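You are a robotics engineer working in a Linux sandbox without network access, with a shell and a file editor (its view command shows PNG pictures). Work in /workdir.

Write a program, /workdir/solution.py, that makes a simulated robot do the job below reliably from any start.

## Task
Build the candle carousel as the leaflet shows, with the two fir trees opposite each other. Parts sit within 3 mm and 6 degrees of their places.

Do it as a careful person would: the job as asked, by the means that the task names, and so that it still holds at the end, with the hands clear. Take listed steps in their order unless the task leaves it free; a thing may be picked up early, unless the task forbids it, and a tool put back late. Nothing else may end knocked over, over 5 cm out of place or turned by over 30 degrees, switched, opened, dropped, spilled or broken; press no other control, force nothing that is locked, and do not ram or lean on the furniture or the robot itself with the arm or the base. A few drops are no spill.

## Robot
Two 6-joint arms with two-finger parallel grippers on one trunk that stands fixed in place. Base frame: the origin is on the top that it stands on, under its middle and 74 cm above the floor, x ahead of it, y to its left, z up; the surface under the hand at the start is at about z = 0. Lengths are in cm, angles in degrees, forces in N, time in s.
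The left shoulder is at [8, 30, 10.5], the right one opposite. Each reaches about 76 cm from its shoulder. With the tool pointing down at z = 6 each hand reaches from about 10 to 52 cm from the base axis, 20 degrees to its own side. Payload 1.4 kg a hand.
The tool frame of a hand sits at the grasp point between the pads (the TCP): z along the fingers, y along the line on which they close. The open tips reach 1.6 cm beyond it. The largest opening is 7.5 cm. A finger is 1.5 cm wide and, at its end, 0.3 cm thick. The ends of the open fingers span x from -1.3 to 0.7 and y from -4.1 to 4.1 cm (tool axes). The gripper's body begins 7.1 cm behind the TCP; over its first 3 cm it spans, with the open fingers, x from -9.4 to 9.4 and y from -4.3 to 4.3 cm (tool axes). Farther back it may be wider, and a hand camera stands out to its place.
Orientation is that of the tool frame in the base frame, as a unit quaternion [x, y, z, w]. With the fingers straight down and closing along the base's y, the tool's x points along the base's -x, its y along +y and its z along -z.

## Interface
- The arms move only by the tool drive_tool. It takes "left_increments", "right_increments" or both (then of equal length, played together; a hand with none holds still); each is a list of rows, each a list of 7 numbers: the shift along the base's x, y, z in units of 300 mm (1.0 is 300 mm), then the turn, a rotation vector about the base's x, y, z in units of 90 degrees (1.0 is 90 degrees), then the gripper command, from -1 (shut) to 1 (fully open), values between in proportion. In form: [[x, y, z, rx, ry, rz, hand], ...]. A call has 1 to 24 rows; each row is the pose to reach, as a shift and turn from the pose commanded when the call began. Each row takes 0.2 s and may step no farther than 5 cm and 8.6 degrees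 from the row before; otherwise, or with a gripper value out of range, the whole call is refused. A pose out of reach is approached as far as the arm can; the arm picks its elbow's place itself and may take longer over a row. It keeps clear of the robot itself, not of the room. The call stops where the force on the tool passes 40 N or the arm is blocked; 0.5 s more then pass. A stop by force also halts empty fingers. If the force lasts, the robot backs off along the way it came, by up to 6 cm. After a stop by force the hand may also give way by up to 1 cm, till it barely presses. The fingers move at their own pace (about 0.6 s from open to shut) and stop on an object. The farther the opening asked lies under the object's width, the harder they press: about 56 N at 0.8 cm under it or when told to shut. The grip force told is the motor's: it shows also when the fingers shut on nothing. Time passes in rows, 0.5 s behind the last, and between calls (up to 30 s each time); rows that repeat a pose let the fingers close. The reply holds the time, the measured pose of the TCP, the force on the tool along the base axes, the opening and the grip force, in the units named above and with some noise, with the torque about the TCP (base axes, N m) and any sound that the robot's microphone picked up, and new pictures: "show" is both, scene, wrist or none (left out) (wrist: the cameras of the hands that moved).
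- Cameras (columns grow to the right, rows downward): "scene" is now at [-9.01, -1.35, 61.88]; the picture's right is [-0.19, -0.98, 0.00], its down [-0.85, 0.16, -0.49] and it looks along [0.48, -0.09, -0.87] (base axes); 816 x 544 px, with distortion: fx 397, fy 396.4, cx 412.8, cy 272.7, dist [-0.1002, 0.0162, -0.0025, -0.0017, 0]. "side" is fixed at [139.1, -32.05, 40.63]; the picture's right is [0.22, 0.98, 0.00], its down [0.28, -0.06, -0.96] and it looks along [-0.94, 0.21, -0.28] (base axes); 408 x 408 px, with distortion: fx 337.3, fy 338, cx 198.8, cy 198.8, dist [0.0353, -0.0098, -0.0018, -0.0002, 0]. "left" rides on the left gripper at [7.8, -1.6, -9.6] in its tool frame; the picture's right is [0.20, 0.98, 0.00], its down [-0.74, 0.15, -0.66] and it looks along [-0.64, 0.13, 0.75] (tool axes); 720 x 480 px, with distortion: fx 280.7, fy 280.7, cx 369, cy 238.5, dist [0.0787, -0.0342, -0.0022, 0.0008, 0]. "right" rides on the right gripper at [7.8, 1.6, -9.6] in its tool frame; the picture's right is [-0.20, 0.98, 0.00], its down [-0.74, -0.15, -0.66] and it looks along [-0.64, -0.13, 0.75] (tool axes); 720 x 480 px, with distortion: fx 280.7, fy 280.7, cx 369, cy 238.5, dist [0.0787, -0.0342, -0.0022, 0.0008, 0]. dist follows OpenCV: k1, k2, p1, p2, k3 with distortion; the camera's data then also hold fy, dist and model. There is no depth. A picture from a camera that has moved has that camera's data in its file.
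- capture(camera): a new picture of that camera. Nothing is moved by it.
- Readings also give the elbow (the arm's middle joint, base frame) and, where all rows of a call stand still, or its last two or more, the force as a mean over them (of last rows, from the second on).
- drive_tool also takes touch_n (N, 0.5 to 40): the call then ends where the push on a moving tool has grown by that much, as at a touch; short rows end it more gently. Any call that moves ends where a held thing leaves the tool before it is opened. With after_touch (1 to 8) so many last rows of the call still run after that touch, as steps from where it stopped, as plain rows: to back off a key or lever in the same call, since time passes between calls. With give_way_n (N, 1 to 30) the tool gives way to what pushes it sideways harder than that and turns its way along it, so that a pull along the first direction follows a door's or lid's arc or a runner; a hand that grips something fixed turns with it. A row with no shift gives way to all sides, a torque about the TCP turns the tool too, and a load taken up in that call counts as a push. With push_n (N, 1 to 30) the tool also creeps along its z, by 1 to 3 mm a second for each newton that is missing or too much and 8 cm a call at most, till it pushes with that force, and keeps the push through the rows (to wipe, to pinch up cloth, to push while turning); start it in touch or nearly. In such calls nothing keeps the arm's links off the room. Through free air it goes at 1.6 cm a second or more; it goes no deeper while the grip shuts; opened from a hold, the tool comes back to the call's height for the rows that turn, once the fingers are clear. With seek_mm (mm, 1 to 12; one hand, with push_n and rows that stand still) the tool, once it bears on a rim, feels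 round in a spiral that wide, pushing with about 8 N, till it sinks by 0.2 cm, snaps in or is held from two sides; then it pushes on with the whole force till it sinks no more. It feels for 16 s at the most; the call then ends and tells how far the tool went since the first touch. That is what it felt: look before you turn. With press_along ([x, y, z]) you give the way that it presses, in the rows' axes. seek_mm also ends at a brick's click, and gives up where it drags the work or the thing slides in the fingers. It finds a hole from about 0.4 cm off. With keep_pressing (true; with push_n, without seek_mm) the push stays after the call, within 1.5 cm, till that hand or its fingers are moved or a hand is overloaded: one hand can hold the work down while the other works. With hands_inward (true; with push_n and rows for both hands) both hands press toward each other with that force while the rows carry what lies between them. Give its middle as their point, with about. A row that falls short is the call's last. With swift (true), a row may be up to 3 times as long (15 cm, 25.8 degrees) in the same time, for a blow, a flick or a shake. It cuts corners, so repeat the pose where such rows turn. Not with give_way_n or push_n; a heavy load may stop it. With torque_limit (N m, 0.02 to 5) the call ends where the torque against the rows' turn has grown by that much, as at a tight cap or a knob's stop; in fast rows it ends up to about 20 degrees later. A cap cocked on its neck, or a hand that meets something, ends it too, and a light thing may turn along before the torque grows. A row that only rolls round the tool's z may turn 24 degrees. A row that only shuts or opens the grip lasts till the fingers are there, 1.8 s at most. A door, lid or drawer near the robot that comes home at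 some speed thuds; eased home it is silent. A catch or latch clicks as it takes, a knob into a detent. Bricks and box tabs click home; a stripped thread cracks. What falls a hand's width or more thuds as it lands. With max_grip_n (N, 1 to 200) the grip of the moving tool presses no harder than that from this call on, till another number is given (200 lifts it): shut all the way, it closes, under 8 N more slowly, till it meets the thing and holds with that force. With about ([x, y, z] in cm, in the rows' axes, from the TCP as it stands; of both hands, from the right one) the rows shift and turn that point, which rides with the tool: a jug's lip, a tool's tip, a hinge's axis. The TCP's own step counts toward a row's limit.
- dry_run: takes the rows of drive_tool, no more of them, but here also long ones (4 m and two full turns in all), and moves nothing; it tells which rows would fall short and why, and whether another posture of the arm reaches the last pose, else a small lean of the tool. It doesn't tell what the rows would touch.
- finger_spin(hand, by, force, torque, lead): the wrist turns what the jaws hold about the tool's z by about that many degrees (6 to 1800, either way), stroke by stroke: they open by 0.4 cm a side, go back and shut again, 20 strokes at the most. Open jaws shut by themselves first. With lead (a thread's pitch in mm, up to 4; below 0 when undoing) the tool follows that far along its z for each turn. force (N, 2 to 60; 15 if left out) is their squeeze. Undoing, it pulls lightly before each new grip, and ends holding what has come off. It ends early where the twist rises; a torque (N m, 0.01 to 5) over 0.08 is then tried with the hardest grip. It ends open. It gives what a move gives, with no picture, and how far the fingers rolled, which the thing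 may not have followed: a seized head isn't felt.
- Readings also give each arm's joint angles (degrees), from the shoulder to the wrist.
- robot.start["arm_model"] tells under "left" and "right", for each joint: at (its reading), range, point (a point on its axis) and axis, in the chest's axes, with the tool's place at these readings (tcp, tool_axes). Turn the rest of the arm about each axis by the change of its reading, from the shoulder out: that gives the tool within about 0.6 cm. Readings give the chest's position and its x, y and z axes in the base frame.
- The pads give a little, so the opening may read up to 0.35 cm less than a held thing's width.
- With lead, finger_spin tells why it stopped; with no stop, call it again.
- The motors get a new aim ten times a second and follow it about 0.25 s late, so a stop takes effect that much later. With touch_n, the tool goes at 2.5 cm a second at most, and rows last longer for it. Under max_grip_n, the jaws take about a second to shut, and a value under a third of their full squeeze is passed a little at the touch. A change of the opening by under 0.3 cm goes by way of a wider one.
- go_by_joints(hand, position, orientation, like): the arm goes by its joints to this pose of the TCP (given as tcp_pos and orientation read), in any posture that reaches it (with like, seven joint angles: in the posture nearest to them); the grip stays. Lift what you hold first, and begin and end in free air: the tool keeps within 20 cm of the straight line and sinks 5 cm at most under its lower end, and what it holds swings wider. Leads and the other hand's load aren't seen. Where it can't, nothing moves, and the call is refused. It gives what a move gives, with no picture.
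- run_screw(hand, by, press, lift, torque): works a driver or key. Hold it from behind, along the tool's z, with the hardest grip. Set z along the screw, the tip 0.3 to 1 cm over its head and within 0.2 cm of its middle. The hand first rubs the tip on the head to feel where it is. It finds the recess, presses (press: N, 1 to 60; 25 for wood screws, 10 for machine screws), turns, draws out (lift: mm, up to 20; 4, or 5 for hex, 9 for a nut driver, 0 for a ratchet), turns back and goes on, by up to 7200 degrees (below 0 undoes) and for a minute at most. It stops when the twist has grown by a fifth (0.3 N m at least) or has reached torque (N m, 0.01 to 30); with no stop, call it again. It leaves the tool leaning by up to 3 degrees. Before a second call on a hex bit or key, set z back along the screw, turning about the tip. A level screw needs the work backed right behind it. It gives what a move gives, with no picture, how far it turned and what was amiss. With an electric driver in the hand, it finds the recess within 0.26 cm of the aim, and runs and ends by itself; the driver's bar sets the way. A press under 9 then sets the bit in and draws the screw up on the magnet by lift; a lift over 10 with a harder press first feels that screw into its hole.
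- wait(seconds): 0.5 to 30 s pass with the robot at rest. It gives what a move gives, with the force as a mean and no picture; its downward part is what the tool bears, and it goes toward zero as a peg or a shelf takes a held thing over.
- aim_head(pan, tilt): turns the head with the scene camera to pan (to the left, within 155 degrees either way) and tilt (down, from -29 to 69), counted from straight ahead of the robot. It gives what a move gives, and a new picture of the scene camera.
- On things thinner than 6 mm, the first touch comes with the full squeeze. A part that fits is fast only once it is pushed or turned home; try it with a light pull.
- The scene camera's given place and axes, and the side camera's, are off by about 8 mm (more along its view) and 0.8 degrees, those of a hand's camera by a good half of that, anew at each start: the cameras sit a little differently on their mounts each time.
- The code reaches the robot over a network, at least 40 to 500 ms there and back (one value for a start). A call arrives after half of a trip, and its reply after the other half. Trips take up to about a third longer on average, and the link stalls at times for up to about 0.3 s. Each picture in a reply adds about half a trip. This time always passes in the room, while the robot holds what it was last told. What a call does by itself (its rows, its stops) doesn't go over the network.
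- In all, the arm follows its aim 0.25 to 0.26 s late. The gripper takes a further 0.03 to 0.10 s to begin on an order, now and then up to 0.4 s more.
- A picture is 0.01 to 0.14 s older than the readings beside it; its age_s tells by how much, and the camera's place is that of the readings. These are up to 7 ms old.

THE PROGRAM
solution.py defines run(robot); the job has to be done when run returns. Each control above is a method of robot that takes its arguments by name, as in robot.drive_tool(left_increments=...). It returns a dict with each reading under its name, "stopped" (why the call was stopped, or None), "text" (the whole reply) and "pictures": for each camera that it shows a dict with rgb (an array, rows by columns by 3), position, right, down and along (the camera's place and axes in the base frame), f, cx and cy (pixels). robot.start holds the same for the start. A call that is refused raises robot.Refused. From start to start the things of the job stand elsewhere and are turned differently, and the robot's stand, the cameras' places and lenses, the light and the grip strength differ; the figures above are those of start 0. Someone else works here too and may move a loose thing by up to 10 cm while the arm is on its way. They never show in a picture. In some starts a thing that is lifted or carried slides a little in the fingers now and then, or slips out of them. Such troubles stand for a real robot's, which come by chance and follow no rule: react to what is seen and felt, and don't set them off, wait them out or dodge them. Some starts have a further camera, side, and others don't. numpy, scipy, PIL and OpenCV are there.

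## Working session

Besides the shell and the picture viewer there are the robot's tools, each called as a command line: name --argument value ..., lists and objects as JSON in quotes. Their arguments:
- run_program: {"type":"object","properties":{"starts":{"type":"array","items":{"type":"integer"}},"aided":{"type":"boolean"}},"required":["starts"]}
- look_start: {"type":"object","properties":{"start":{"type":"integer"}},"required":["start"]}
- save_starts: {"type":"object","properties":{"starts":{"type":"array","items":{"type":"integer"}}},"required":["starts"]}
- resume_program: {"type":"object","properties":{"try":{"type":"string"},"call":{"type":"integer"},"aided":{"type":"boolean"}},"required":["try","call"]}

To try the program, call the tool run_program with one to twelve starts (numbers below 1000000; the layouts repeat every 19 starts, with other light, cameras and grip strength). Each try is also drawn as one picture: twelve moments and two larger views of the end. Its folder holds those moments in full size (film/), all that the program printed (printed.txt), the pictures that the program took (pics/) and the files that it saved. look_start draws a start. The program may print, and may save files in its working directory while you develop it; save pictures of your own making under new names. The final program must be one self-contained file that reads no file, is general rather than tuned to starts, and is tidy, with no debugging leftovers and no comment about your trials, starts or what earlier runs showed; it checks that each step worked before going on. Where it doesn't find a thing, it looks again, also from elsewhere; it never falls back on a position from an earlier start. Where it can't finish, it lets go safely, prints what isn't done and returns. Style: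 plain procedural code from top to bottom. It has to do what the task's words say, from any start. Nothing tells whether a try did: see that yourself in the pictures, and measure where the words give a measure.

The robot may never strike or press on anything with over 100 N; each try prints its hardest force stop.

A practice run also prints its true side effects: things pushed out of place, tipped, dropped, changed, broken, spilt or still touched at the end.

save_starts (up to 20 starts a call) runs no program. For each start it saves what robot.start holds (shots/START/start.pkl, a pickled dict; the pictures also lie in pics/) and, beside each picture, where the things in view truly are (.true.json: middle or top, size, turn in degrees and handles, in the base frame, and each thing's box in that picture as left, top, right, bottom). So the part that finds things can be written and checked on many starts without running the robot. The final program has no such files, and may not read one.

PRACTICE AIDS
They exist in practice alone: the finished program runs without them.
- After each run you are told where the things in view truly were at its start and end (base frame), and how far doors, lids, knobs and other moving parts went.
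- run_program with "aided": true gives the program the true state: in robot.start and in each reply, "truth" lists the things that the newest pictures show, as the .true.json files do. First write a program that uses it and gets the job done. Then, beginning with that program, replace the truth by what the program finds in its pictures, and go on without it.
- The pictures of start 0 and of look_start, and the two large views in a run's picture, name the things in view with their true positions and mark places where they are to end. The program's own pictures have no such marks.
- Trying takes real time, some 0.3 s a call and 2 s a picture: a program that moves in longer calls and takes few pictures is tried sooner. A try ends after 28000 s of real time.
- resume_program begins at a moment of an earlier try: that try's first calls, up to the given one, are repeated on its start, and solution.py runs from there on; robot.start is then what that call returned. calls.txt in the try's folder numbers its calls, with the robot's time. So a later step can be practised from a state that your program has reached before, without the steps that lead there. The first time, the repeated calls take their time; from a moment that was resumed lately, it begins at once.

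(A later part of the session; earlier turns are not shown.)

View /workdir/w/scenes2.png

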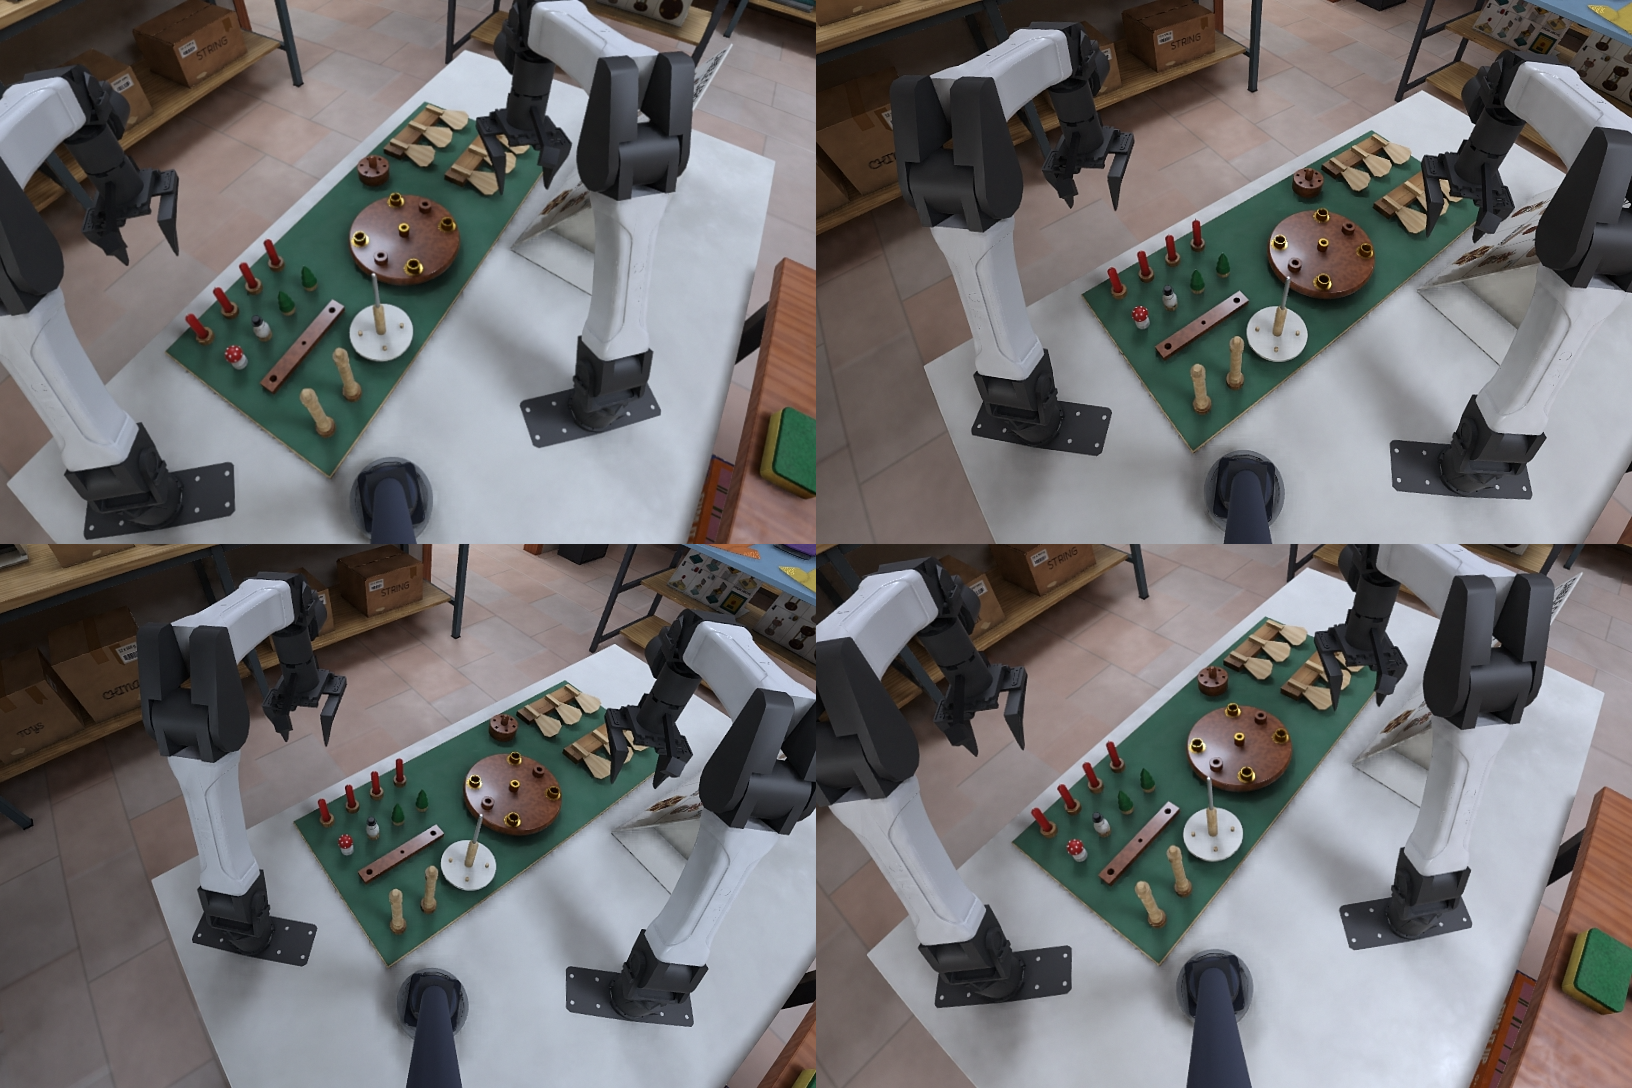

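save_starts --starts '[100,1001,54321,777777]'

```text
shots/100: start.pkl, pics/000_scene.true.json, pics/000_right.true.json, pics/000_left.true.json, pics/000_side.true.json
shots/1001: start.pkl, pics/000_scene.true.json, pics/000_right.true.json, pics/000_left.true.json, pics/000_side.true.json
shots/54321: start.pkl, pics/000_scene.true.json, pics/000_right.true.json, pics/000_left.true.json, pics/000_side.true.json
shots/777777: start.pkl, pics/000_scene.true.json, pics/000_right.true.json, pics/000_left.true.json, pics/000_side.true.json
```

```bash
cd /workdir; python3 -c "
import cv2,numpy as np
a=cv2.imread('shots/7/pics/000_scene.png')
cv2.imwrite('w/a.png',cv2.resize(a[80:480,170:670],None,fx=3,fy=3,interpolation=cv2.INTER_CUBIC))
b=[cv2.imread(f'shots/{i}/pics/000_side.png') for i in range(6)]
b=[cv2.resize(x,(612,612),interpolation=cv2.INTER_CUBIC) for x in b]
cv2.imwrite('w/b.png',np.vstack([np.hstack(b[:3]),np.hstack(b[3:])]))
"
```

```text
(no output)
```

View /workdir/w/a.png

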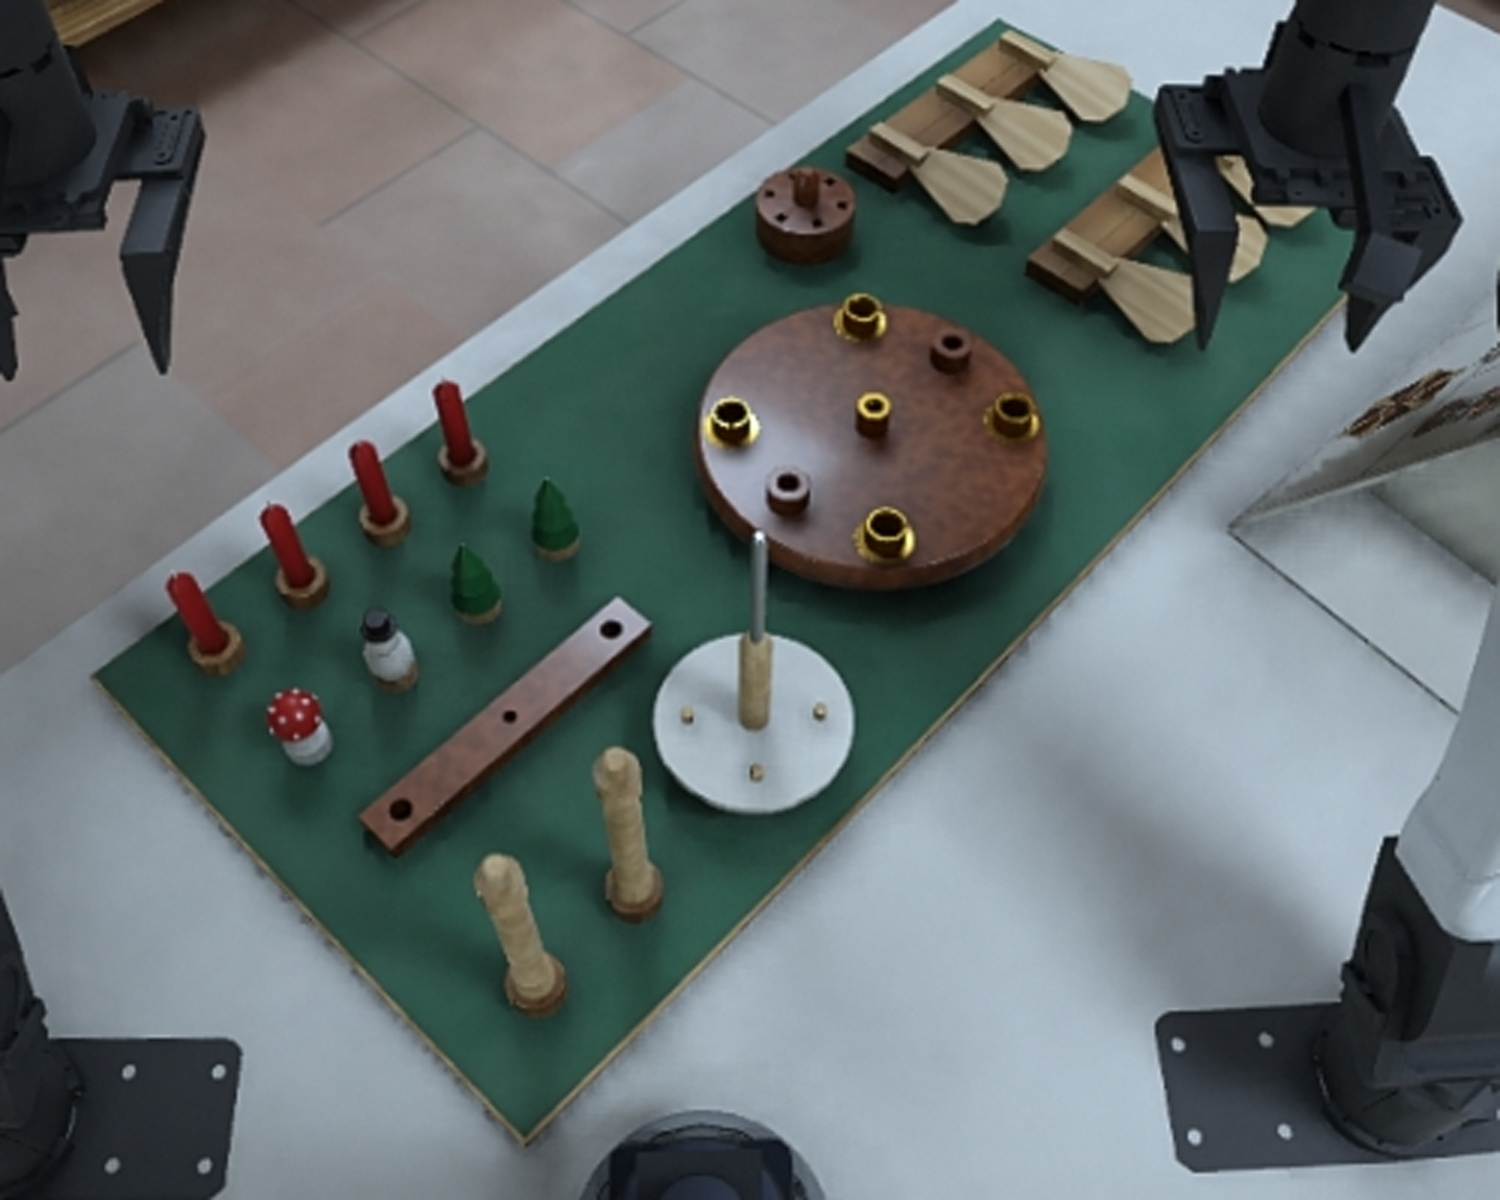

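View /workdir/w/b.png

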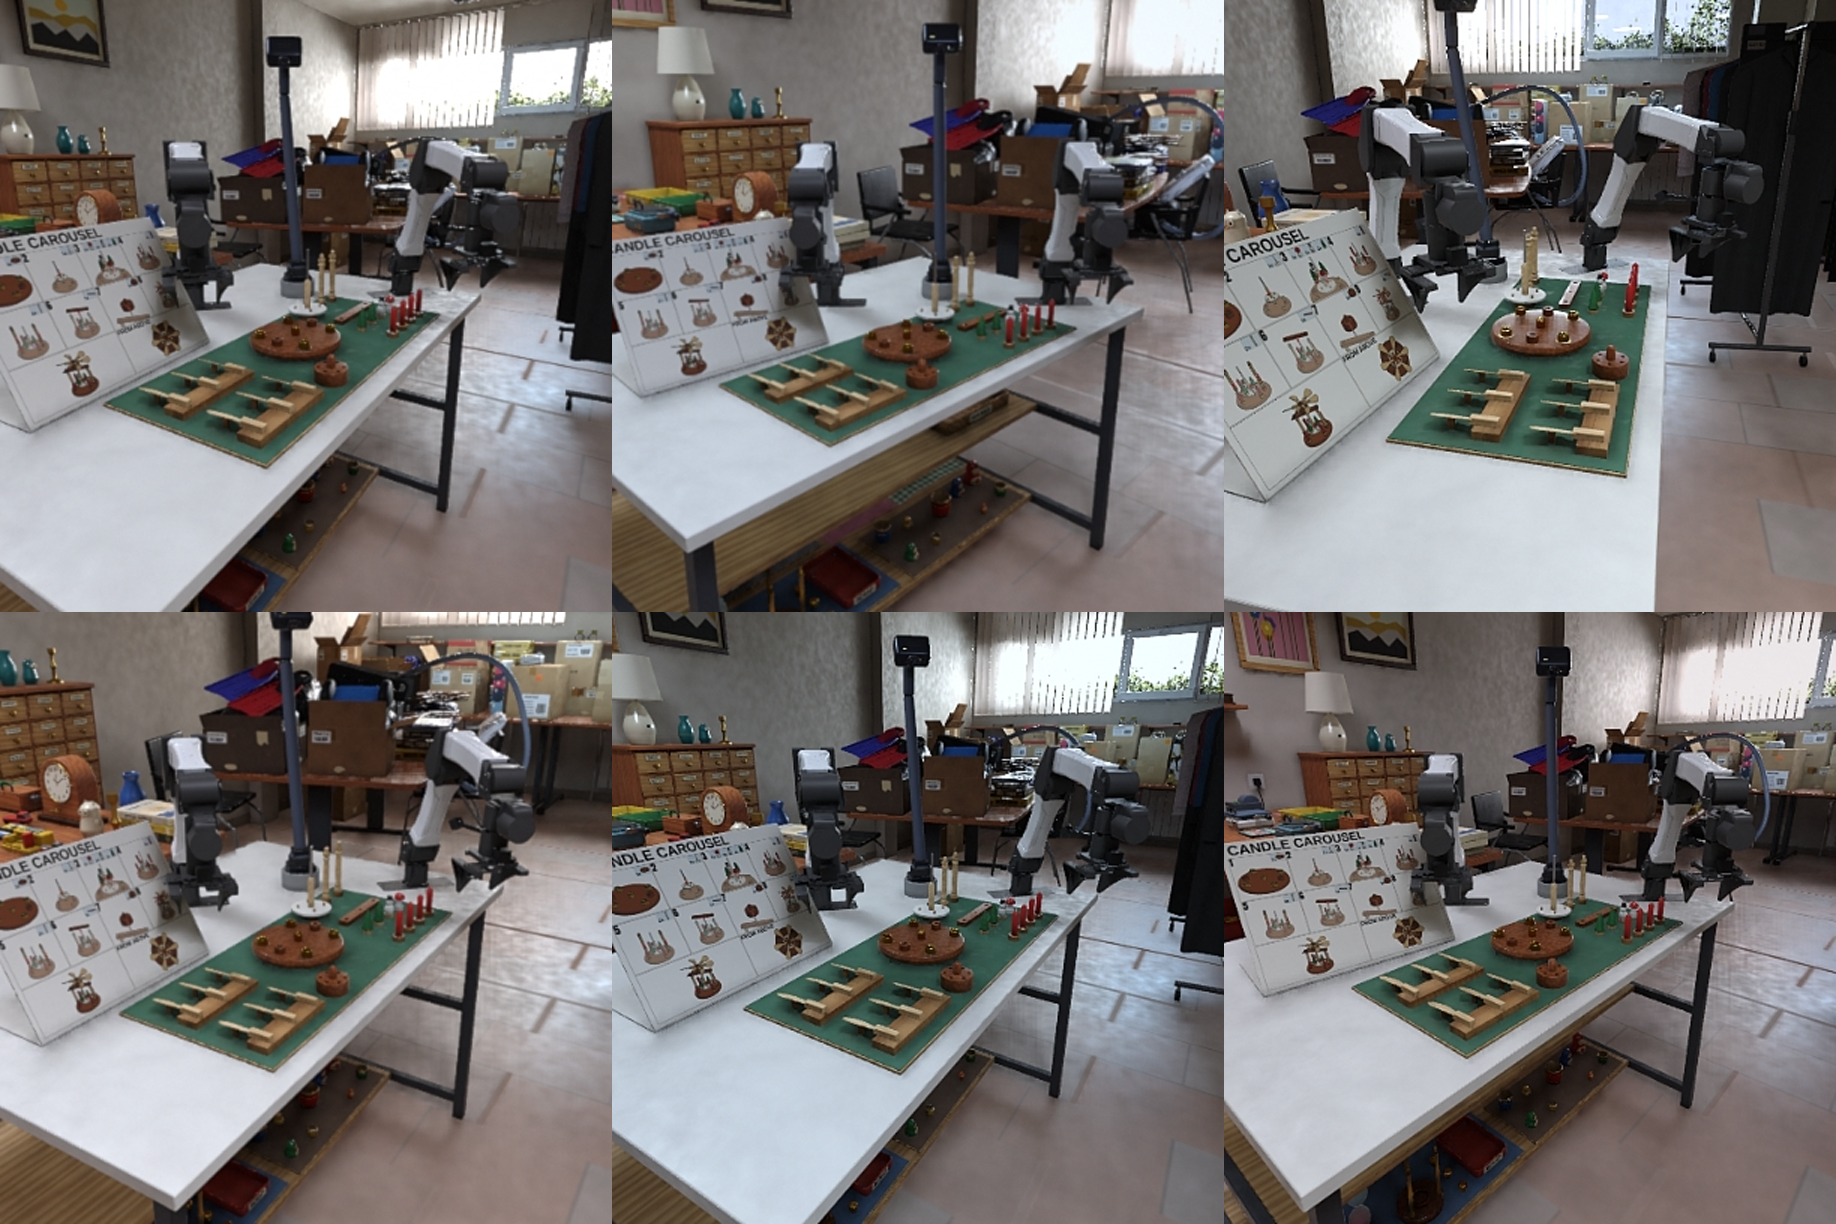

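```bash
cd /workdir; python3 -c "
import json
for i in [100,1001,54321,777777]:
    print(i,[(t['name'][-6:],t['centre'],t['yaw']) for t in json.load(open(f'shots/{i}/pics/000_scene.true.json'))['things']][:3])
"
cat > w/kin.py <<'EOF'
import numpy as np
from scipy.spatial.transform import Rotation as Rot
JI=[0,1,3,4,5,6]
class Arm:
    def __init__(s,m,chest=(0,0,10.5)):
        s.at=np.array(m['at'])[JI]; s.rng=np.array(m['range'])[JI]
        s.p=np.array(m['point'])[JI]+chest; a=np.array(m['axis'])[JI]; s.a=a/np.linalg.norm(a,axis=1)[:,None]
        s.t=np.array(m['tcp'])+chest; s.R=Rot.from_matrix(np.array(m['tool_axes']).T).as_matrix()
    def fk(s,q,full=False):
        R=np.eye(3);t=np.zeros(3);P=[];A=[]
        for i in range(6):
            P.append(R@s.p[i]+t);A.append(R@s.a[i])
            r=Rot.from_rotvec(s.a[i]*np.radians(q[i]-s.at[i])).as_matrix()
            t=t+R@(s.p[i]-r@s.p[i]);R=R@r
        if full: return R@s.t+t,R@s.R,np.array(P),np.array(A)
        return R@s.t+t,R@s.R
    def jac(s,q):
        p,R,P,A=s.fk(q,True)
        return np.vstack([np.cross(A,p-P).T,A.T])
    def ik(s,p,R,q=None):
        q=np.array(s.at if q is None else q,float)
        for it in range(100):
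            p0,R0=s.fk(q); e=np.r_[p-p0,20*Rot.from_matrix(R@R0.T).as_rotvec()]
            if np.linalg.norm(e)<1e-3: break
            J=s.jac(q);J[3:]*=20
            d=np.degrees(J.T@np.linalg.solve(J@J.T+0.5*np.eye(6),e))
            d*=min(1,15/np.abs(d).max())
            q=np.clip(q+d,s.rng[:,0],s.rng[:,1])
        return q,np.linalg.norm(e)
DOWN=np.diag([-1.,1,-1])
def ori(yaw,pitch=0,roll=0):
    "yaw about z; pitch>0 lifts fingers forward"
    return Rot.from_euler('ZYX',[yaw,-pitch,roll],degrees=True).as_matrix()@DOWN
EOF
cd w; python3 -c "
from kin import *
import pickle
d=pickle.load(open('../shots/0/start.pkl','rb'))
A={h:Arm(d['arm_model'][h]) for h in ['left','right']}
for h in A:
    print(h,'max radius from axis with tool down at z')
    for z in [2,6,10,15,20,25,30,35]:
        y=30 if h=='left' else -30
        ok=[r for r in range(8,75) if A[h].ik(np.array([6+r,y,z]),ori(0))[1]<.05]
        print(z,ok[:1],ok[-1:])
for p,yaw,pi in [((55,-35,25),-110,20),((58,-38,20),-120,20),((50,-28,25),-100,20),((62,-42,20),-120,20),((52,-32,15),-110,20)]:
    print(p,A['right'].ik(np.array(p),ori(yaw,pi)))
"

```

```text
100 [('l base', [41.0, -9.9, 2.8], 135.0), ('ntable', [23.3, -2.8, 9.3], 135.0), ('r tree', [35.4, 7.1, 3.5], 135.0)]
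1001 [('l base', [41.0, -9.9, 2.8], 135.0), ('ntable', [23.3, -2.8, 9.3], 135.0), ('r tree', [35.4, 7.1, 3.5], 135.0)]
54321 [('l base', [41.0, -9.9, 2.8], 135.0), ('ntable', [23.3, -2.8, 9.3], 135.0), ('r tree', [35.4, 7.1, 3.5], 135.0)]
777777 [('l base', [41.0, -9.9, 2.8], 135.0), ('ntable', [23.3, -2.8, 9.3], 135.0), ('r tree', [35.4, 7.1, 3.5], 135.0)]
left max radius from axis with tool down at z
2 [8] [46]
6 [8] [44]
10 [8] [41]
15 [10] [34]
20 [] []
25 [] []
30 [] []
35 [] []
right max radius from axis with tool down at z
2 [8] [46]
6 [8] [44]
10 [8] [41]
15 [10] [34]
20 [] []
25 [] []
30 [] []
35 [] []
(55, -35, 25) (array([ -4.07859855,  42.17191353,  20.23947106,  82.55068982,
       109.55315746, 105.6578683 ]), np.float64(15.993367923826769))
(58, -38, 20) (array([ -7.20071772,  48.65311979,  21.54740605,  82.15099715,
       108.66903321, 112.94158001]), np.float64(13.583560686137705))
(50, -28, 25) (array([  4.53567663,  45.55849477,   2.9921321 ,  88.        ,
       109.58084028, 104.40502622]), np.float64(18.494858943878096))
(62, -42, 20) (array([-10.64699975,  53.46392016,  17.        ,  82.07094888,
       109.33889304, 108.49408675]), np.float64(12.404302624782549))
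(52, -32, 15) (array([ -0.68047173,  56.13019585,   9.74753872,  88.        ,
       108.87418995, 110.11863498]), np.float64(12.246880269350028))
```

```bash
cd /workdir/w; cat > cam.py <<'EOF'
import numpy as np, cv2, json, pickle
def load(path):
    c=json.load(open(path[:-4]+'.json')); c={k:(np.array(v) if isinstance(v,list) else v) for k,v in c.items()}
    c['rgb']=cv2.imread(path)[:,:,::-1].copy(); return c
def K(c): return np.array([[c['f'],0,c['cx']],[0,c.get('fy',c['f']),c['cy']],[0,0,1.]])
def Rc(c): return np.array([c['right'],c['down'],c['along']]).T
def ray(c,uv):
    n=cv2.undistortPointsIter(np.array(uv,float).reshape(-1,1,2),K(c),np.array(c['dist'],float),None,None,(3,50,1e-9)).reshape(-1,2)
    d=np.c_[n,np.ones(len(n))]@Rc(c).T
    return d/np.linalg.norm(d,axis=1)[:,None]
def onz(c,uv,z):
    d=ray(c,uv); return c['position']+d*((z-c['position'][2])/d[:,2])[:,None]
def proj(c,P):
    q=(np.array(P,float).reshape(-1,3)-c['position'])@Rc(c)
    return cv2.projectPoints(q,np.zeros(3),np.zeros(3),K(c),np.array(c['dist'],float))[0].reshape(-1,2)
def tri(obs):
    A=np.zeros((3,3));b=np.zeros(3)
    for c,uv in obs:
        d=ray(c,uv)[0];M=np.eye(3)-np.outer(d,d);A+=M;b+=M@c['position']
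    return np.linalg.solve(A,b)
EOF
python3 -c "
from cam import *
s=load('../shots/7/pics/000_scene.png')
f=lambda u,v:(170+u/3,80+v/3)
print(onz(s,[f(1230,528)],0))
print('mat',onz(s,[f(95,680),f(527,1140),f(1000,20)],0.7))
S=[load(f'../shots/{i}/pics/000_side.png') for i in range(6)]
g=lambda i,u,v:(S[i],((u-612*(i%3))/1.5,(v-612*(i//3))/1.5))
print(onz(S[2],[g(2,1266,500)[1],g(2,1440,350)[1]],0),onz(S[5],[g(5,1264,996)[1],g(5,1455,940)[1]],0))
print('top near',tri([g(0,157,218),g(2,1362,210),g(5,1420,828),g(4,790,825)]))
print('mat',onz(S[2],[g(2,1387,440)[1],g(2,1625,474)[1]],0.7))
"

```

```text
[[ 3.65686142e+01 -2.89151755e+01  7.10542736e-15]]
mat [[ 28.13186348  30.87700758   0.7       ]
 [  5.33881754   7.8345605    0.7       ]
 [ 81.97689726 -22.41540209   0.7       ]]
[[ 61.93891068 -61.55999684   0.        ]
 [ 32.82900764 -27.13736696   0.        ]] [[ 57.7526252  -62.02534445   0.        ]
 [ 31.95921662 -27.75186554   0.        ]]
top near [ 21.39806839 -36.36399371  25.81168325]
mat [[ 58.15266083 -45.61970946   0.7       ]
 [ 80.70046512 -22.32935426   0.7       ]]
```

```bash
cd /workdir/w; cat > t1.py <<'EOF'
from kin import *
import pickle
d=pickle.load(open('../shots/0/start.pkl','rb'))
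A=Arm(d['arm_model']['right'])
rng=np.random.default_rng(0)
n=np.array([.76*.87,.62*.87,.5]);o=np.array([34,-28,0.])
for tgt in [(34,-42,17),(38,-45,10),(46,-53,14),(48,-58,18)]:
  tgt=np.array(tgt,float);best=[]
  for i in range(12000):
    q=np.array([rng.uniform(-3,25),rng.uniform(20,90),rng.uniform(40,175),rng.uniform(0,85),rng.uniform(40,140),rng.uniform(60,115)])
    p,R=A.fk(q)
    if p[2]<12 or (p-o)@n<9: continue
    c=p+R@[7.8,1.6,-9.6];a=R@[-.64,-.13,.75];dn=R@[-.74,-.15,-.66]
    v=tgt-c;D=np.linalg.norm(v);v/=D
    s=np.degrees(np.arccos(v@(a*.95-dn*.3)/np.linalg.norm(a*.95-dn*.3)))*.5+np.degrees(np.arccos(-v@n))*.5+D
    best.append((s,q.round(),p.round(1),Rot.from_matrix(R).as_quat().round(3),D))
  best.sort(key=lambda x:x[0]);print(tgt,best[0])
EOF
python3 t1.py
```

```text
[ 34. -42.  17.] (np.float64(50.75628435259567), array([ -3.,  23.,  54.,  82., 140.,  88.]), array([ 47.7, -41.9,  25.8]), array([ 0.688,  0.575, -0.197,  0.398]), np.float64(21.98462216396564))
[ 38. -45.  10.] (np.float64(46.1488535030017), array([ -3.,  29.,  65.,  81., 127., 101.]), array([ 48.1, -38.6,  15. ]), array([ 0.756,  0.571, -0.173,  0.269]), np.float64(24.00578673302429))
[ 46. -53.  14.] (np.float64(54.342801114751964), array([  0.,  27.,  64.,  82., 138.,  96.]), array([ 47.7, -39.3,  17.6]), array([ 0.694,  0.593, -0.233,  0.335]), np.float64(26.649644101831843))
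[ 48. -58.  18.] (np.float64(59.70287873973773), array([ -2.,  29.,  41.,  85., 135.,  81.]), array([ 50.3, -40. ,  27.5]), array([ 0.658,  0.621, -0.157,  0.396]), np.float64(32.319170267952686))
```

```bash
cd /workdir; cat > w/explib.py <<'EOF'
import numpy as np, pickle, os, time
from scipy.spatial.transform import Rotation as Rot
DOWN=np.diag([-1.,1,-1])
def ori(yaw,pitch=0,roll=0,spin=0):
    return Rot.from_euler('ZYX',[yaw,-pitch,roll],degrees=True).as_matrix()@DOWN@Rot.from_euler('z',spin,degrees=True).as_matrix()
S={}; LOG=[]
def note(r,tag):
    S['r']=r
    LOG.append(dict({k:v for k,v in r.items() if k not in('pictures',)},tag=tag,cmd={h:(S[h][0].copy(),S[h][1].copy()) for h in('left','right')}))
    return r
def init(robot):
    S['robot']=robot; r=robot.start
    for h in('left','right'):
        S[h]=[np.array(r[h+'_tcp_pos']),Rot.from_quat(r[h+'_orientation']).as_matrix(),1.0]
    note(r,'start')
def meas(h):
    r=S['r']; return np.array(r[h+'_tcp_pos']),Rot.from_quat(r[h+'_orientation']).as_matrix()
def move(h,p=None,R=None,g=None,step=3.,hold=1,tag='',**kw):
    p0,R0,g0=S[h]; p=p0 if p is None else np.array(p,float); R=R0 if R is None else R; g=g0 if g is None else g
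    dp=p-p0; rv=Rot.from_matrix(R@R0.T).as_rotvec()
    n=int(max(1,np.ceil(np.linalg.norm(dp)/step),np.ceil(np.degrees(np.linalg.norm(rv))/8)))
    if n+hold>24:
        move(h,p0+dp/2,Rot.from_rotvec(rv/2).as_matrix()@R0,g,step,0,tag,**kw); return move(h,p,R,g,step,hold,tag,**kw)
    rows=[list(dp*min(1,k/n)/30)+list(np.degrees(rv)*min(1,k/n)/90)+[g] for k in range(1,n+1+hold)]
    r=S['robot'].drive_tool(**{h+'_increments':[[float(x) for x in w] for w in rows]},**dict(dict(show='none'),**kw))
    S[h]=[p,R,g]; note(r,tag)
    m,Rm=meas(h)
    print(tag,h,'t',r['time_s'],'cmd',p.round(2),'err',(m-p).round(2),np.degrees(Rot.from_matrix(Rm@R.T).as_rotvec()).round(1),'F',r[h+'_contact_force'],'q',r[h+'_joint angles'],r['stopped'])
    return r
def snap(c,tag=''):
    r=S['robot'].capture(camera=c)
    LOG.append(dict({k:v for k,v in r.items() if k!='pictures'},tag='snap '+c+' '+tag,cam={k:v for k,v in r['pictures'][c].items() if k!='rgb'}))
    return r['pictures'][c]
def done():
    pickle.dump(LOG,open('log.pkl','wb'))
EOF
cat > w/e1.py <<'EOF'
def run(robot):
    init(robot); print(os.getcwd(),os.listdir('.'),os.path.exists('/workdir/w'))
    r=move('right',hold=2); print(r['text']); print(r.keys())
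    move('right',[48,-27,20],ori(0,25))
    Q=lambda q:Rot.from_quat(q).as_matrix()
    move('right',[50,-34,22],Q([0.756,0.571,-0.173,0.269]));snap('right')
    move('right',[47.7,-41.9,25.8],Q([0.688,0.575,-0.197,0.398]));snap('right')
    move('right',[48.1,-38.6,16],Q([0.756,0.571,-0.173,0.269]));snap('right')
    move('right',[54,-46,20],Q([0.694,0.593,-0.233,0.335]));snap('right');snap('side')
    move('right',[60,-50,24],Q([0.694,0.593,-0.233,0.335]));p=snap('right')
    move('right',[55,-36,24],Q([0.756,0.571,-0.173,0.269]))
    move('right',[55,-27,16],ori(0,25));snap('right')
    move('right',[55,-27,10],ori(0,15));snap('right')
    move('right',[56,-14,12],ori(15,20));snap('right')
    move('right',[43,-10,12],ori(30,5));snap('right');snap('scene')
    move('left',[36,22,14],ori(-45,10));snap('left')
    move('left',[27,16,13],ori(-45,5));snap('left');snap('side')
    print(robot.capture(camera='scene').keys())
    done()
EOF
cat w/explib.py w/e1.py > solution.py
```

```text
(no output)
```

run_program --starts '[7]' --aided true

```text
start 7: the program ran to its end; ended at 26 s after 29 calls; force stops 0; side effects: none; picture: runs/003_start7/film.png
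truly, at the start (base frame, cm): carousel base middle [41.0, -9.9, 2.8], turned 135.0 degrees; carousel turntable middle [23.3, -2.8, 9.3], turned 135.0 degrees; wooden fir tree middle [35.4, 7.1, 3.5], turned 135.0 degrees; wooden snowman middle [27.6, 14.8, 3.4], turned 135.0 degrees; wooden fir tree middle [31.5, 11.0, 3.5], turned 135.0 degrees; wooden toadstool middle [23.7, 18.7, 2.8], turned 135.0 degrees; red candle middle [40.7, 12.4, 4.2], turned 135.0 degrees; red candle middle [36.8, 16.3, 4.2], turned 135.0 degrees; red candle middle [32.9, 20.2, 4.2], turned 135.0 degrees; red candle middle [29.0, 24.0, 4.2], turned 135.0 degrees; carousel pillar middle [15.6, 2.8, 7.9], turned 135.0 degrees; carousel pillar middle [11.3, 7.1, 7.9], turned 135.0 degrees; carousel crossbar middle [24.4, 8.8, 1.3], turned 135.0 degrees; carousel hub middle [59.0, -7.4, 3.2], turned 135.0 degrees; carousel vane middle [72.5, -25.8, 2.5], turned -135.0 degrees; carousel vane middle [67.5, -20.9, 2.5], turned -135.0 degrees
truly, at the end (base frame, cm): carousel base middle [41.0, -9.9, 2.8], turned 135.0 degrees; carousel turntable middle [23.3, -2.8, 9.3], turned 135.0 degrees; wooden fir tree middle [35.4, 7.1, 3.5], turned 135.0 degrees; wooden snowman middle [27.6, 14.8, 3.4], turned 135.0 degrees; wooden fir tree middle [31.5, 11.0, 3.5], turned 135.0 degrees; wooden toadstool middle [23.7, 18.7, 2.8], turned 135.0 degrees; red candle middle [40.7, 12.4, 4.2], turned 135.0 degrees; red candle middle [36.8, 16.3, 4.2], turned 135.0 degrees; red candle middle [32.9, 20.2, 4.2], turned 135.0 degrees; red candle middle [29.0, 24.0, 4.2], turned 135.0 degrees; carousel pillar middle [15.6, 2.8, 7.9], turned 135.0 degrees; carousel pillar middle [11.3, 7.1, 7.9], turned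 135.0 degrees; carousel crossbar middle [24.4, 8.8, 1.3], turned 135.0 degrees; carousel hub middle [59.0, -7.4, 3.2], turned 135.0 degrees; carousel vane middle [72.5, -25.8, 2.5], turned -135.0 degrees; carousel vane middle [67.5, -20.9, 2.5], turned -135.0 degrees
0], [0.0, 1.0, 0.0], [0.0, 0.0, 1.0]]
head pan, tilt: [-1.6, 55.9]
dict_keys(['stopped', 'text', 'time_s', 'left_tcp_pos', 'left_orientation', 'left_contact_force', 'left_mean force', 'left_moment', 'left_finger_gap', 'left_grasp_force', 'left_joint angles', 'left_elbow', 'right_tcp_pos', 'right_orientation', 'right_contact_force', 'right_mean force', 'right_moment', 'right_finger_gap', 'right_grasp_force', 'right_joint angles', 'right_elbow', "right joints allow a turn about the tool's z of", 'chest position', 'chest axes', 'head pan, tilt', 'truth', 'pictures'])
 right t 2.7 cmd [ 48. -27.  20.] err [-0.13 -0.13 -0.34] [-0.2  0.9 -0. ] F [-1.3, -0.5, -1.2] q [4.3, 23.4, 0.0, 60.2, 72.3, 91.9, 3.9] None
 right t 5.3 cmd [ 50. -34.  22.] err [-0.68  2.06 -0.5 ] [ 0.5  4.5 28.2] F [4.3, 0.1, 3.0] q [4.5, 30.0, 0.0, 47.3, 87.4, 122.6, 76.3] None
 right t 6.9 cmd [ 47.7 -41.9  25.8] err [-0.54  2.15 -1.01] [-2.7 11.8 25.5] F [2.0, 0.8, 0.3] q [-2.1, 12.7, 0.0, 71.1, 63.2, 131.2, 54.1] None
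 right t 8.6 cmd [ 48.1 -38.6  16. ] err [-0.62  2.05 -0.18] [-0.3  4.4 28.1] F [-3.5, -0.7, -1.4] q [-1.9, 18.1, 0.0, 78.6, 63.8, 121.5, 68.9] None
 right t 10.2 cmd [ 54. -46.  20.] err [-0.71  1.91 -0.5 ] [ 1.   9.4 26.1] F [4.6, 0.7, 1.9] q [-8.2, 34.6, 0.0, 48.9, 68.7, 126.8, 51.4] None
 right t 11.3 cmd [ 60. -50.  24.] err [-4.79  4.59 -3.5 ] [ 0.9 10.  26.1] F [-4.7, -0.1, -2.9] q [-9.3, 49.2, 0.0, 20.3, 82.4, 126.7, 50.0] None
 right t 13.2 cmd [ 55. -36.  24.] err [-4.4   4.28 -3.51] [-0.2  4.6 27.6] F [3.3, 0.0, 1.2] q [5.0, 33.3, 0.0, 44.6, 87.3, 123.6, 77.3] None
 right t 16.6 cmd [ 55. -27.  16.] err [-4.88  4.21 -3.31] [ 0.2  4.6 27.1] F [-4.9, -1.1, -2.7] q [8.1, 31.6, 0.0, 63.4, 65.8, 82.3, -17.4] None
 right t 17.9 cmd [ 55. -27.  10.] err [-5.01  4.52 -3.2 ] [ 5.2  4.7 27.2] F [4.1, 0.9, 1.7] q [7.9, 42.2, 0.0, 59.0, 69.7, 80.6, -17.8] None
 right t 19.7 cmd [ 56. -14.  12.] err [-4.78  4.4  -3.24] [ 1.7  5.2 27.5] F [-6.1, -2.3, -1.7] q [22.8, 55.0, 0.0, 31.6, 79.1, 81.0, -17.9] None
 right t 21.5 cmd [ 43. -10.  12.] err [-4.73  4.41 -3.57] [ 6.1  9.2 25.6] F [0.5, 0.8, 0.2] q [34.8, 43.3, 0.0, 54.5, 83.8, 79.2, -20.5] None
 left t 23.7 cmd [36. 22. 14.] err [0.21 0.15 0.03] [0.4 0.4 0.4] F [3.2, 0.0, 0.5] q [16.0, 9.6, 0.0, 89.8, 72.4, 85.5, -28.3] None
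 left t 25.3 cmd [27. 16. 13.] err [ 0.09 -0.16 -0.03] [-0.4  0.3  0. ] F [2.3, -2.0, 0.2] q [34.8, 1.0, 0.0, 101.9, 72.3, 88.6, -10.2] None
dict_keys(['stopped', 'text', 'taken', 'truth', 'pictures'])
```

```bash
cd /workdir/runs/003_start7; ls . pics; head -c 2500 printed.txt; cat calls.txt | head -12
```

```text
.:
calls.txt
film
film.png
log.pkl
pics
printed.txt
solution.py

pics:
000_left.json
000_left.png
000_right.json
000_right.png
000_scene.json
000_scene.png
000_side.json
000_side.png
005_right.json
005_right.png
007_right.json
007_right.png
009_right.json
009_right.png
011_right.json
011_right.png
012_side.json
012_side.png
015_right.json
015_right.png
019_right.json
019_right.png
021_right.json
021_right.png
023_right.json
023_right.png
025_right.json
025_right.png
027_scene.json
027_scene.png
029_left.json
029_left.png
031_left.json
031_left.png
032_side.json
032_side.png
033_scene.json
033_scene.png
/workdir/runs/003_start7 ['.link', 'solution.py', 'printed.txt', 'pics'] True
 right t 1.2 cmd [ 39.68 -29.68  12.12] err [0.01 0.02 0.  ] [0. 0. 0.] F [0.6, -0.3, 0.0] q [0.4, 26.0, 0.0, 73.6, 81.9, 89.8, 0.4] None
time_s: 1.2
left_tcp_pos: [39.8, 29.6, 11.95]
left_orientation: [0.001, 1.0, -0.003, -0.005]
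left_contact_force: [-0.1, -0.8, 0.1]
left_mean force: [-0.02, -0.02, -0.06]
left_moment: [0.01, 0.0, 0.01]
left_finger_gap: 7.49
left_grasp_force: 0.2
left_joint angles: [0.5, 25.3, 0.0, 75.0, 80.3, 89.6, 0.4]
left_elbow: [19.35, 29.94, 34.42]
right_tcp_pos: [39.69, -29.66, 12.12]
right_orientation: [0.0, 1.0, 0.002, -0.014]
right_contact_force: [0.6, -0.3, 0.0]
right_mean force: [-0.11, 0.1, -0.02]
right_moment: [0.03, 0.01, -0.01]
right_finger_gap: 7.47
right_grasp_force: 0.1
right_joint angles: [0.4, 26.0, 0.0, 73.6, 81.9, 89.8, 0.4]
right_elbow: [19.55, -29.73, 33.97]
right joints allow a turn about the tool's z of: [120.0, -120.0]
chest position: [0.0, 0.01, 10.5]
chest axes: [[1.0, 0.0, 0.0], [0.0, 1.0, 0.0], [0.0, 0.0, 1.0]]
head pan, tilt: [-1.6, 55.9]
dict_keys(['stopped', 'text', 'time_s', 'left_tcp_pos', 'left_orientation', 'left_contact_force', 'left_mean force', 'left_moment', 'left_finger_gap', 'left_grasp_force', 'left_joint angles', 'left_elbow', 'right_tcp_pos', 'right_orientation', 'right_contact_force', 'right_mean force', 'right_moment', 'right_finger_gap', 'right_grasp_force', 'right_joint angles', 'right_elbow', "right joints allow a turn about the tool's z of", 'chest position', 'chest axes', 'head pan, tilt', 'truth', 'pictures'])
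 right t 2.7 cmd [ 48. -27.  20.] err [-0.13 -0.13 -0.34] [-0.2  0.9 -0. ] F [-1.3, -0.5, -1.2] q [4.3, 23.4, 0.0, 60.2, 72.3, 91.9, 3.9] None
 right t 5.3 cmd [ 50. -34.  22.] err [-0.68  2.06 -0.5 ] [ 0.5  4.5 28.2] F [4.3, 0.1, 3.0] q [4.5, 30.0, 0.0, 47.3, 87.4, 122.6, 76.3] None
 right t 6.9 cmd [ 47.7 -41.9  25.8] err [-0.54  2.15 -1.01] [-2.7 11.8 25.5] F [2.0, 0.8, 0.3] q [-2.1, 12.7, 0.0, 71.1, 63.2, 131.2, 54.1] None
 right t 8.6 cmd [ 48.1 -38.6  16. ] err [-0.62  2.05 -0.18] [-0.3  4.4 28.1] F [-3.5, -0.7, -1.4] q [-1.9, 18.1, 0.0, 78.6, 63.8, 121.5, 68.9] None
 right t 10.2 cmd [ 54. -46.  20.] err [-0.71  1.91 -0.5 ] [ 1.   9.4 26.1] F [4.6, 0.7, 1.9] q [-8.2, 34.6, 0.0, 48.9, 68.7, 126.8, 51.4] None
 right t 11.3 cmd [ 60. -50.  24.] err [-4.79  4.59 -3.5 ] [ 0.9 10.  26.1] F [-4.7, -0.1, -2.9] q [-9.3, 49.2, 0.0, 20.3, 82.4, 126.7, 50.0] None
 right t 13.2 cmd [ 55. -36.  24.] err [-4.41 1.2 s drive_tool
2 2.7 s drive_tool
3 5.3 s drive_tool
4 5.3 s capture
5 6.9 s drive_tool
6 7.0 s capture
7 8.6 s drive_tool
8 8.6 s capture
9 10.2 s drive_tool
10 10.3 s capture
11 10.3 s capture
12 11.3 s drive_tool
```

```bash
cd /workdir; cat > w/mont.py <<'EOF'
import sys,cv2,numpy as np,os
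# mont.py out cols scale files...   (file may be path:x0,y0,x1,y1)
out,cols,sc=sys.argv[1],int(sys.argv[2]),float(sys.argv[3]); ims=[]
for f in sys.argv[4:]:
    box=None
    if ':' in f: f,b=f.split(':');box=[int(x) for x in b.split(',')]
    a=cv2.imread(f)
    if box: a=a[box[1]:box[3],box[0]:box[2]]
    a=cv2.resize(a,None,fx=sc,fy=sc,interpolation=cv2.INTER_CUBIC if sc>1 else cv2.INTER_AREA)
    cv2.putText(a,os.path.basename(f)[:-4],(3,14),0,.45,(0,255,255),1); ims.append(a)
H=max(a.shape[0] for a in ims);W=max(a.shape[1] for a in ims)
rows=(len(ims)+cols-1)//cols;o=np.zeros((rows*H,cols*W,3),np.uint8)
for i,a in enumerate(ims): o[i//cols*H:i//cols*H+a.shape[0],i%cols*W:i%cols*W+a.shape[1]]=a
cv2.imwrite(out,o)
EOF
cd runs/003_start7/pics; python3 ../../../w/mont.py /workdir/w/a.png 2 1 005_right.png 007_right.png 009_right.png 011_right.png; python3 -c "
import pickle
L=pickle.load(open('../log.pkl','rb'))
print(L[3]['text'][:700])"
```

```text
time_s: 5.3
left_tcp_pos: [39.8, 29.6, 11.95]
left_orientation: [0.001, 1.0, -0.003, -0.005]
left_contact_force: [-0.4, 0.5, -0.2]
left_moment: [-0.02, -0.01, -0.01]
left_finger_gap: 7.49
left_grasp_force: 0.0
left_joint angles: [0.5, 25.3, 0.0, 75.0, 80.4, 89.6, 0.4]
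left_elbow: [19.35, 29.94, 34.42]
right_tcp_pos: [49.32, -31.94, 21.5]
right_orientation: [0.588, 0.749, -0.129, 0.278]
right_contact_force: [4.3, 0.1, 3.0]
right_moment: [0.05, 0.08, 0.08]
right_finger_gap: 7.47
right_grasp_force: 0.0
right_joint angles: [4.5, 30.0, 0.0, 47.3, 87.4, 122.6, 76.3]
right_elbow: [21.27, -28.66, 33.44]
right hand out of reach, approached as far as the arm can: row 10 (row 10: joint 4 at its end (1 
```

View /workdir/w/a.png

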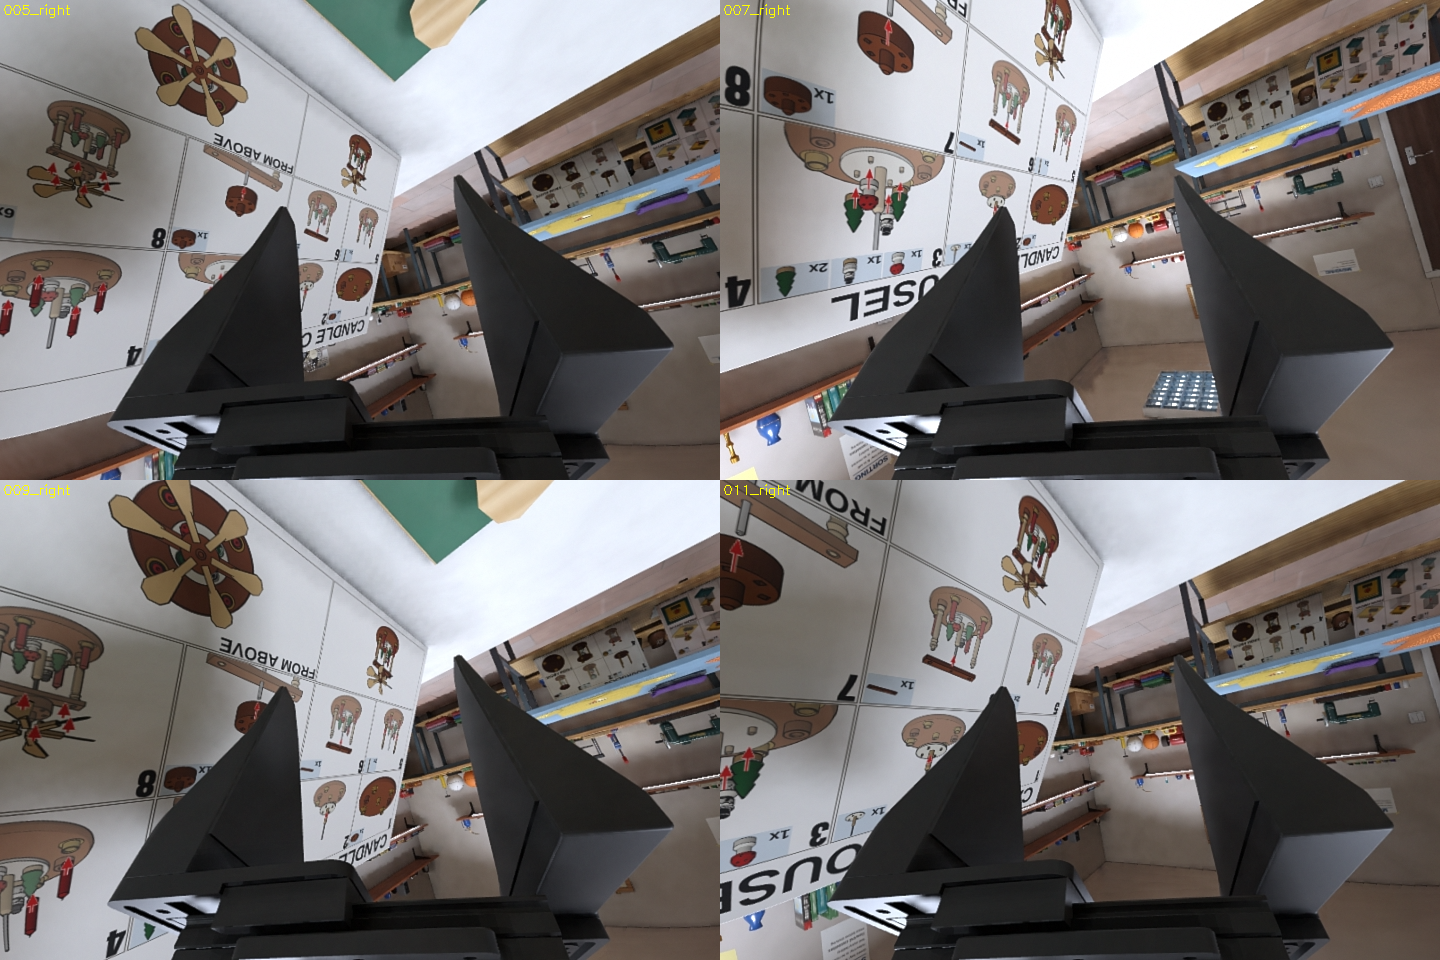

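```bash
cd /workdir/w; cat > t2.py <<'EOF'
from cam import *
D='../runs/003_start7/pics/'
u=np.array([-.707,.707,0]);n=np.array([.707*.9,.707*.9,.436]);v=np.cross(n,u)
o=np.array([34,-28,0.])
outs=[]
for f,(a0,a1,b0,b1) in [('005',(-30,3,0,30)),('007',(-42,-9,2,32)),('011',(-46,-13,0,30)),('015',(-46,-13,0,30))]:
    c=load(D+f+'_right.png')
    a,b=np.meshgrid(np.linspace(a0,a1,800),np.linspace(b1,b0,720))
    P=o+a[...,None]*u+b[...,None]*v
    m=proj(c,P).reshape(720,800,2).astype(np.float32)
    outs.append(cv2.remap(c['rgb'][:,:,::-1],m,None,cv2.INTER_CUBIC))
cv2.imwrite('a.png',cv2.convertScaleAbs(np.vstack([np.hstack(outs[:2]),np.hstack(outs[2:])]),alpha=1.4))
EOF
python3 t2.py
```

```text
(no output)
```

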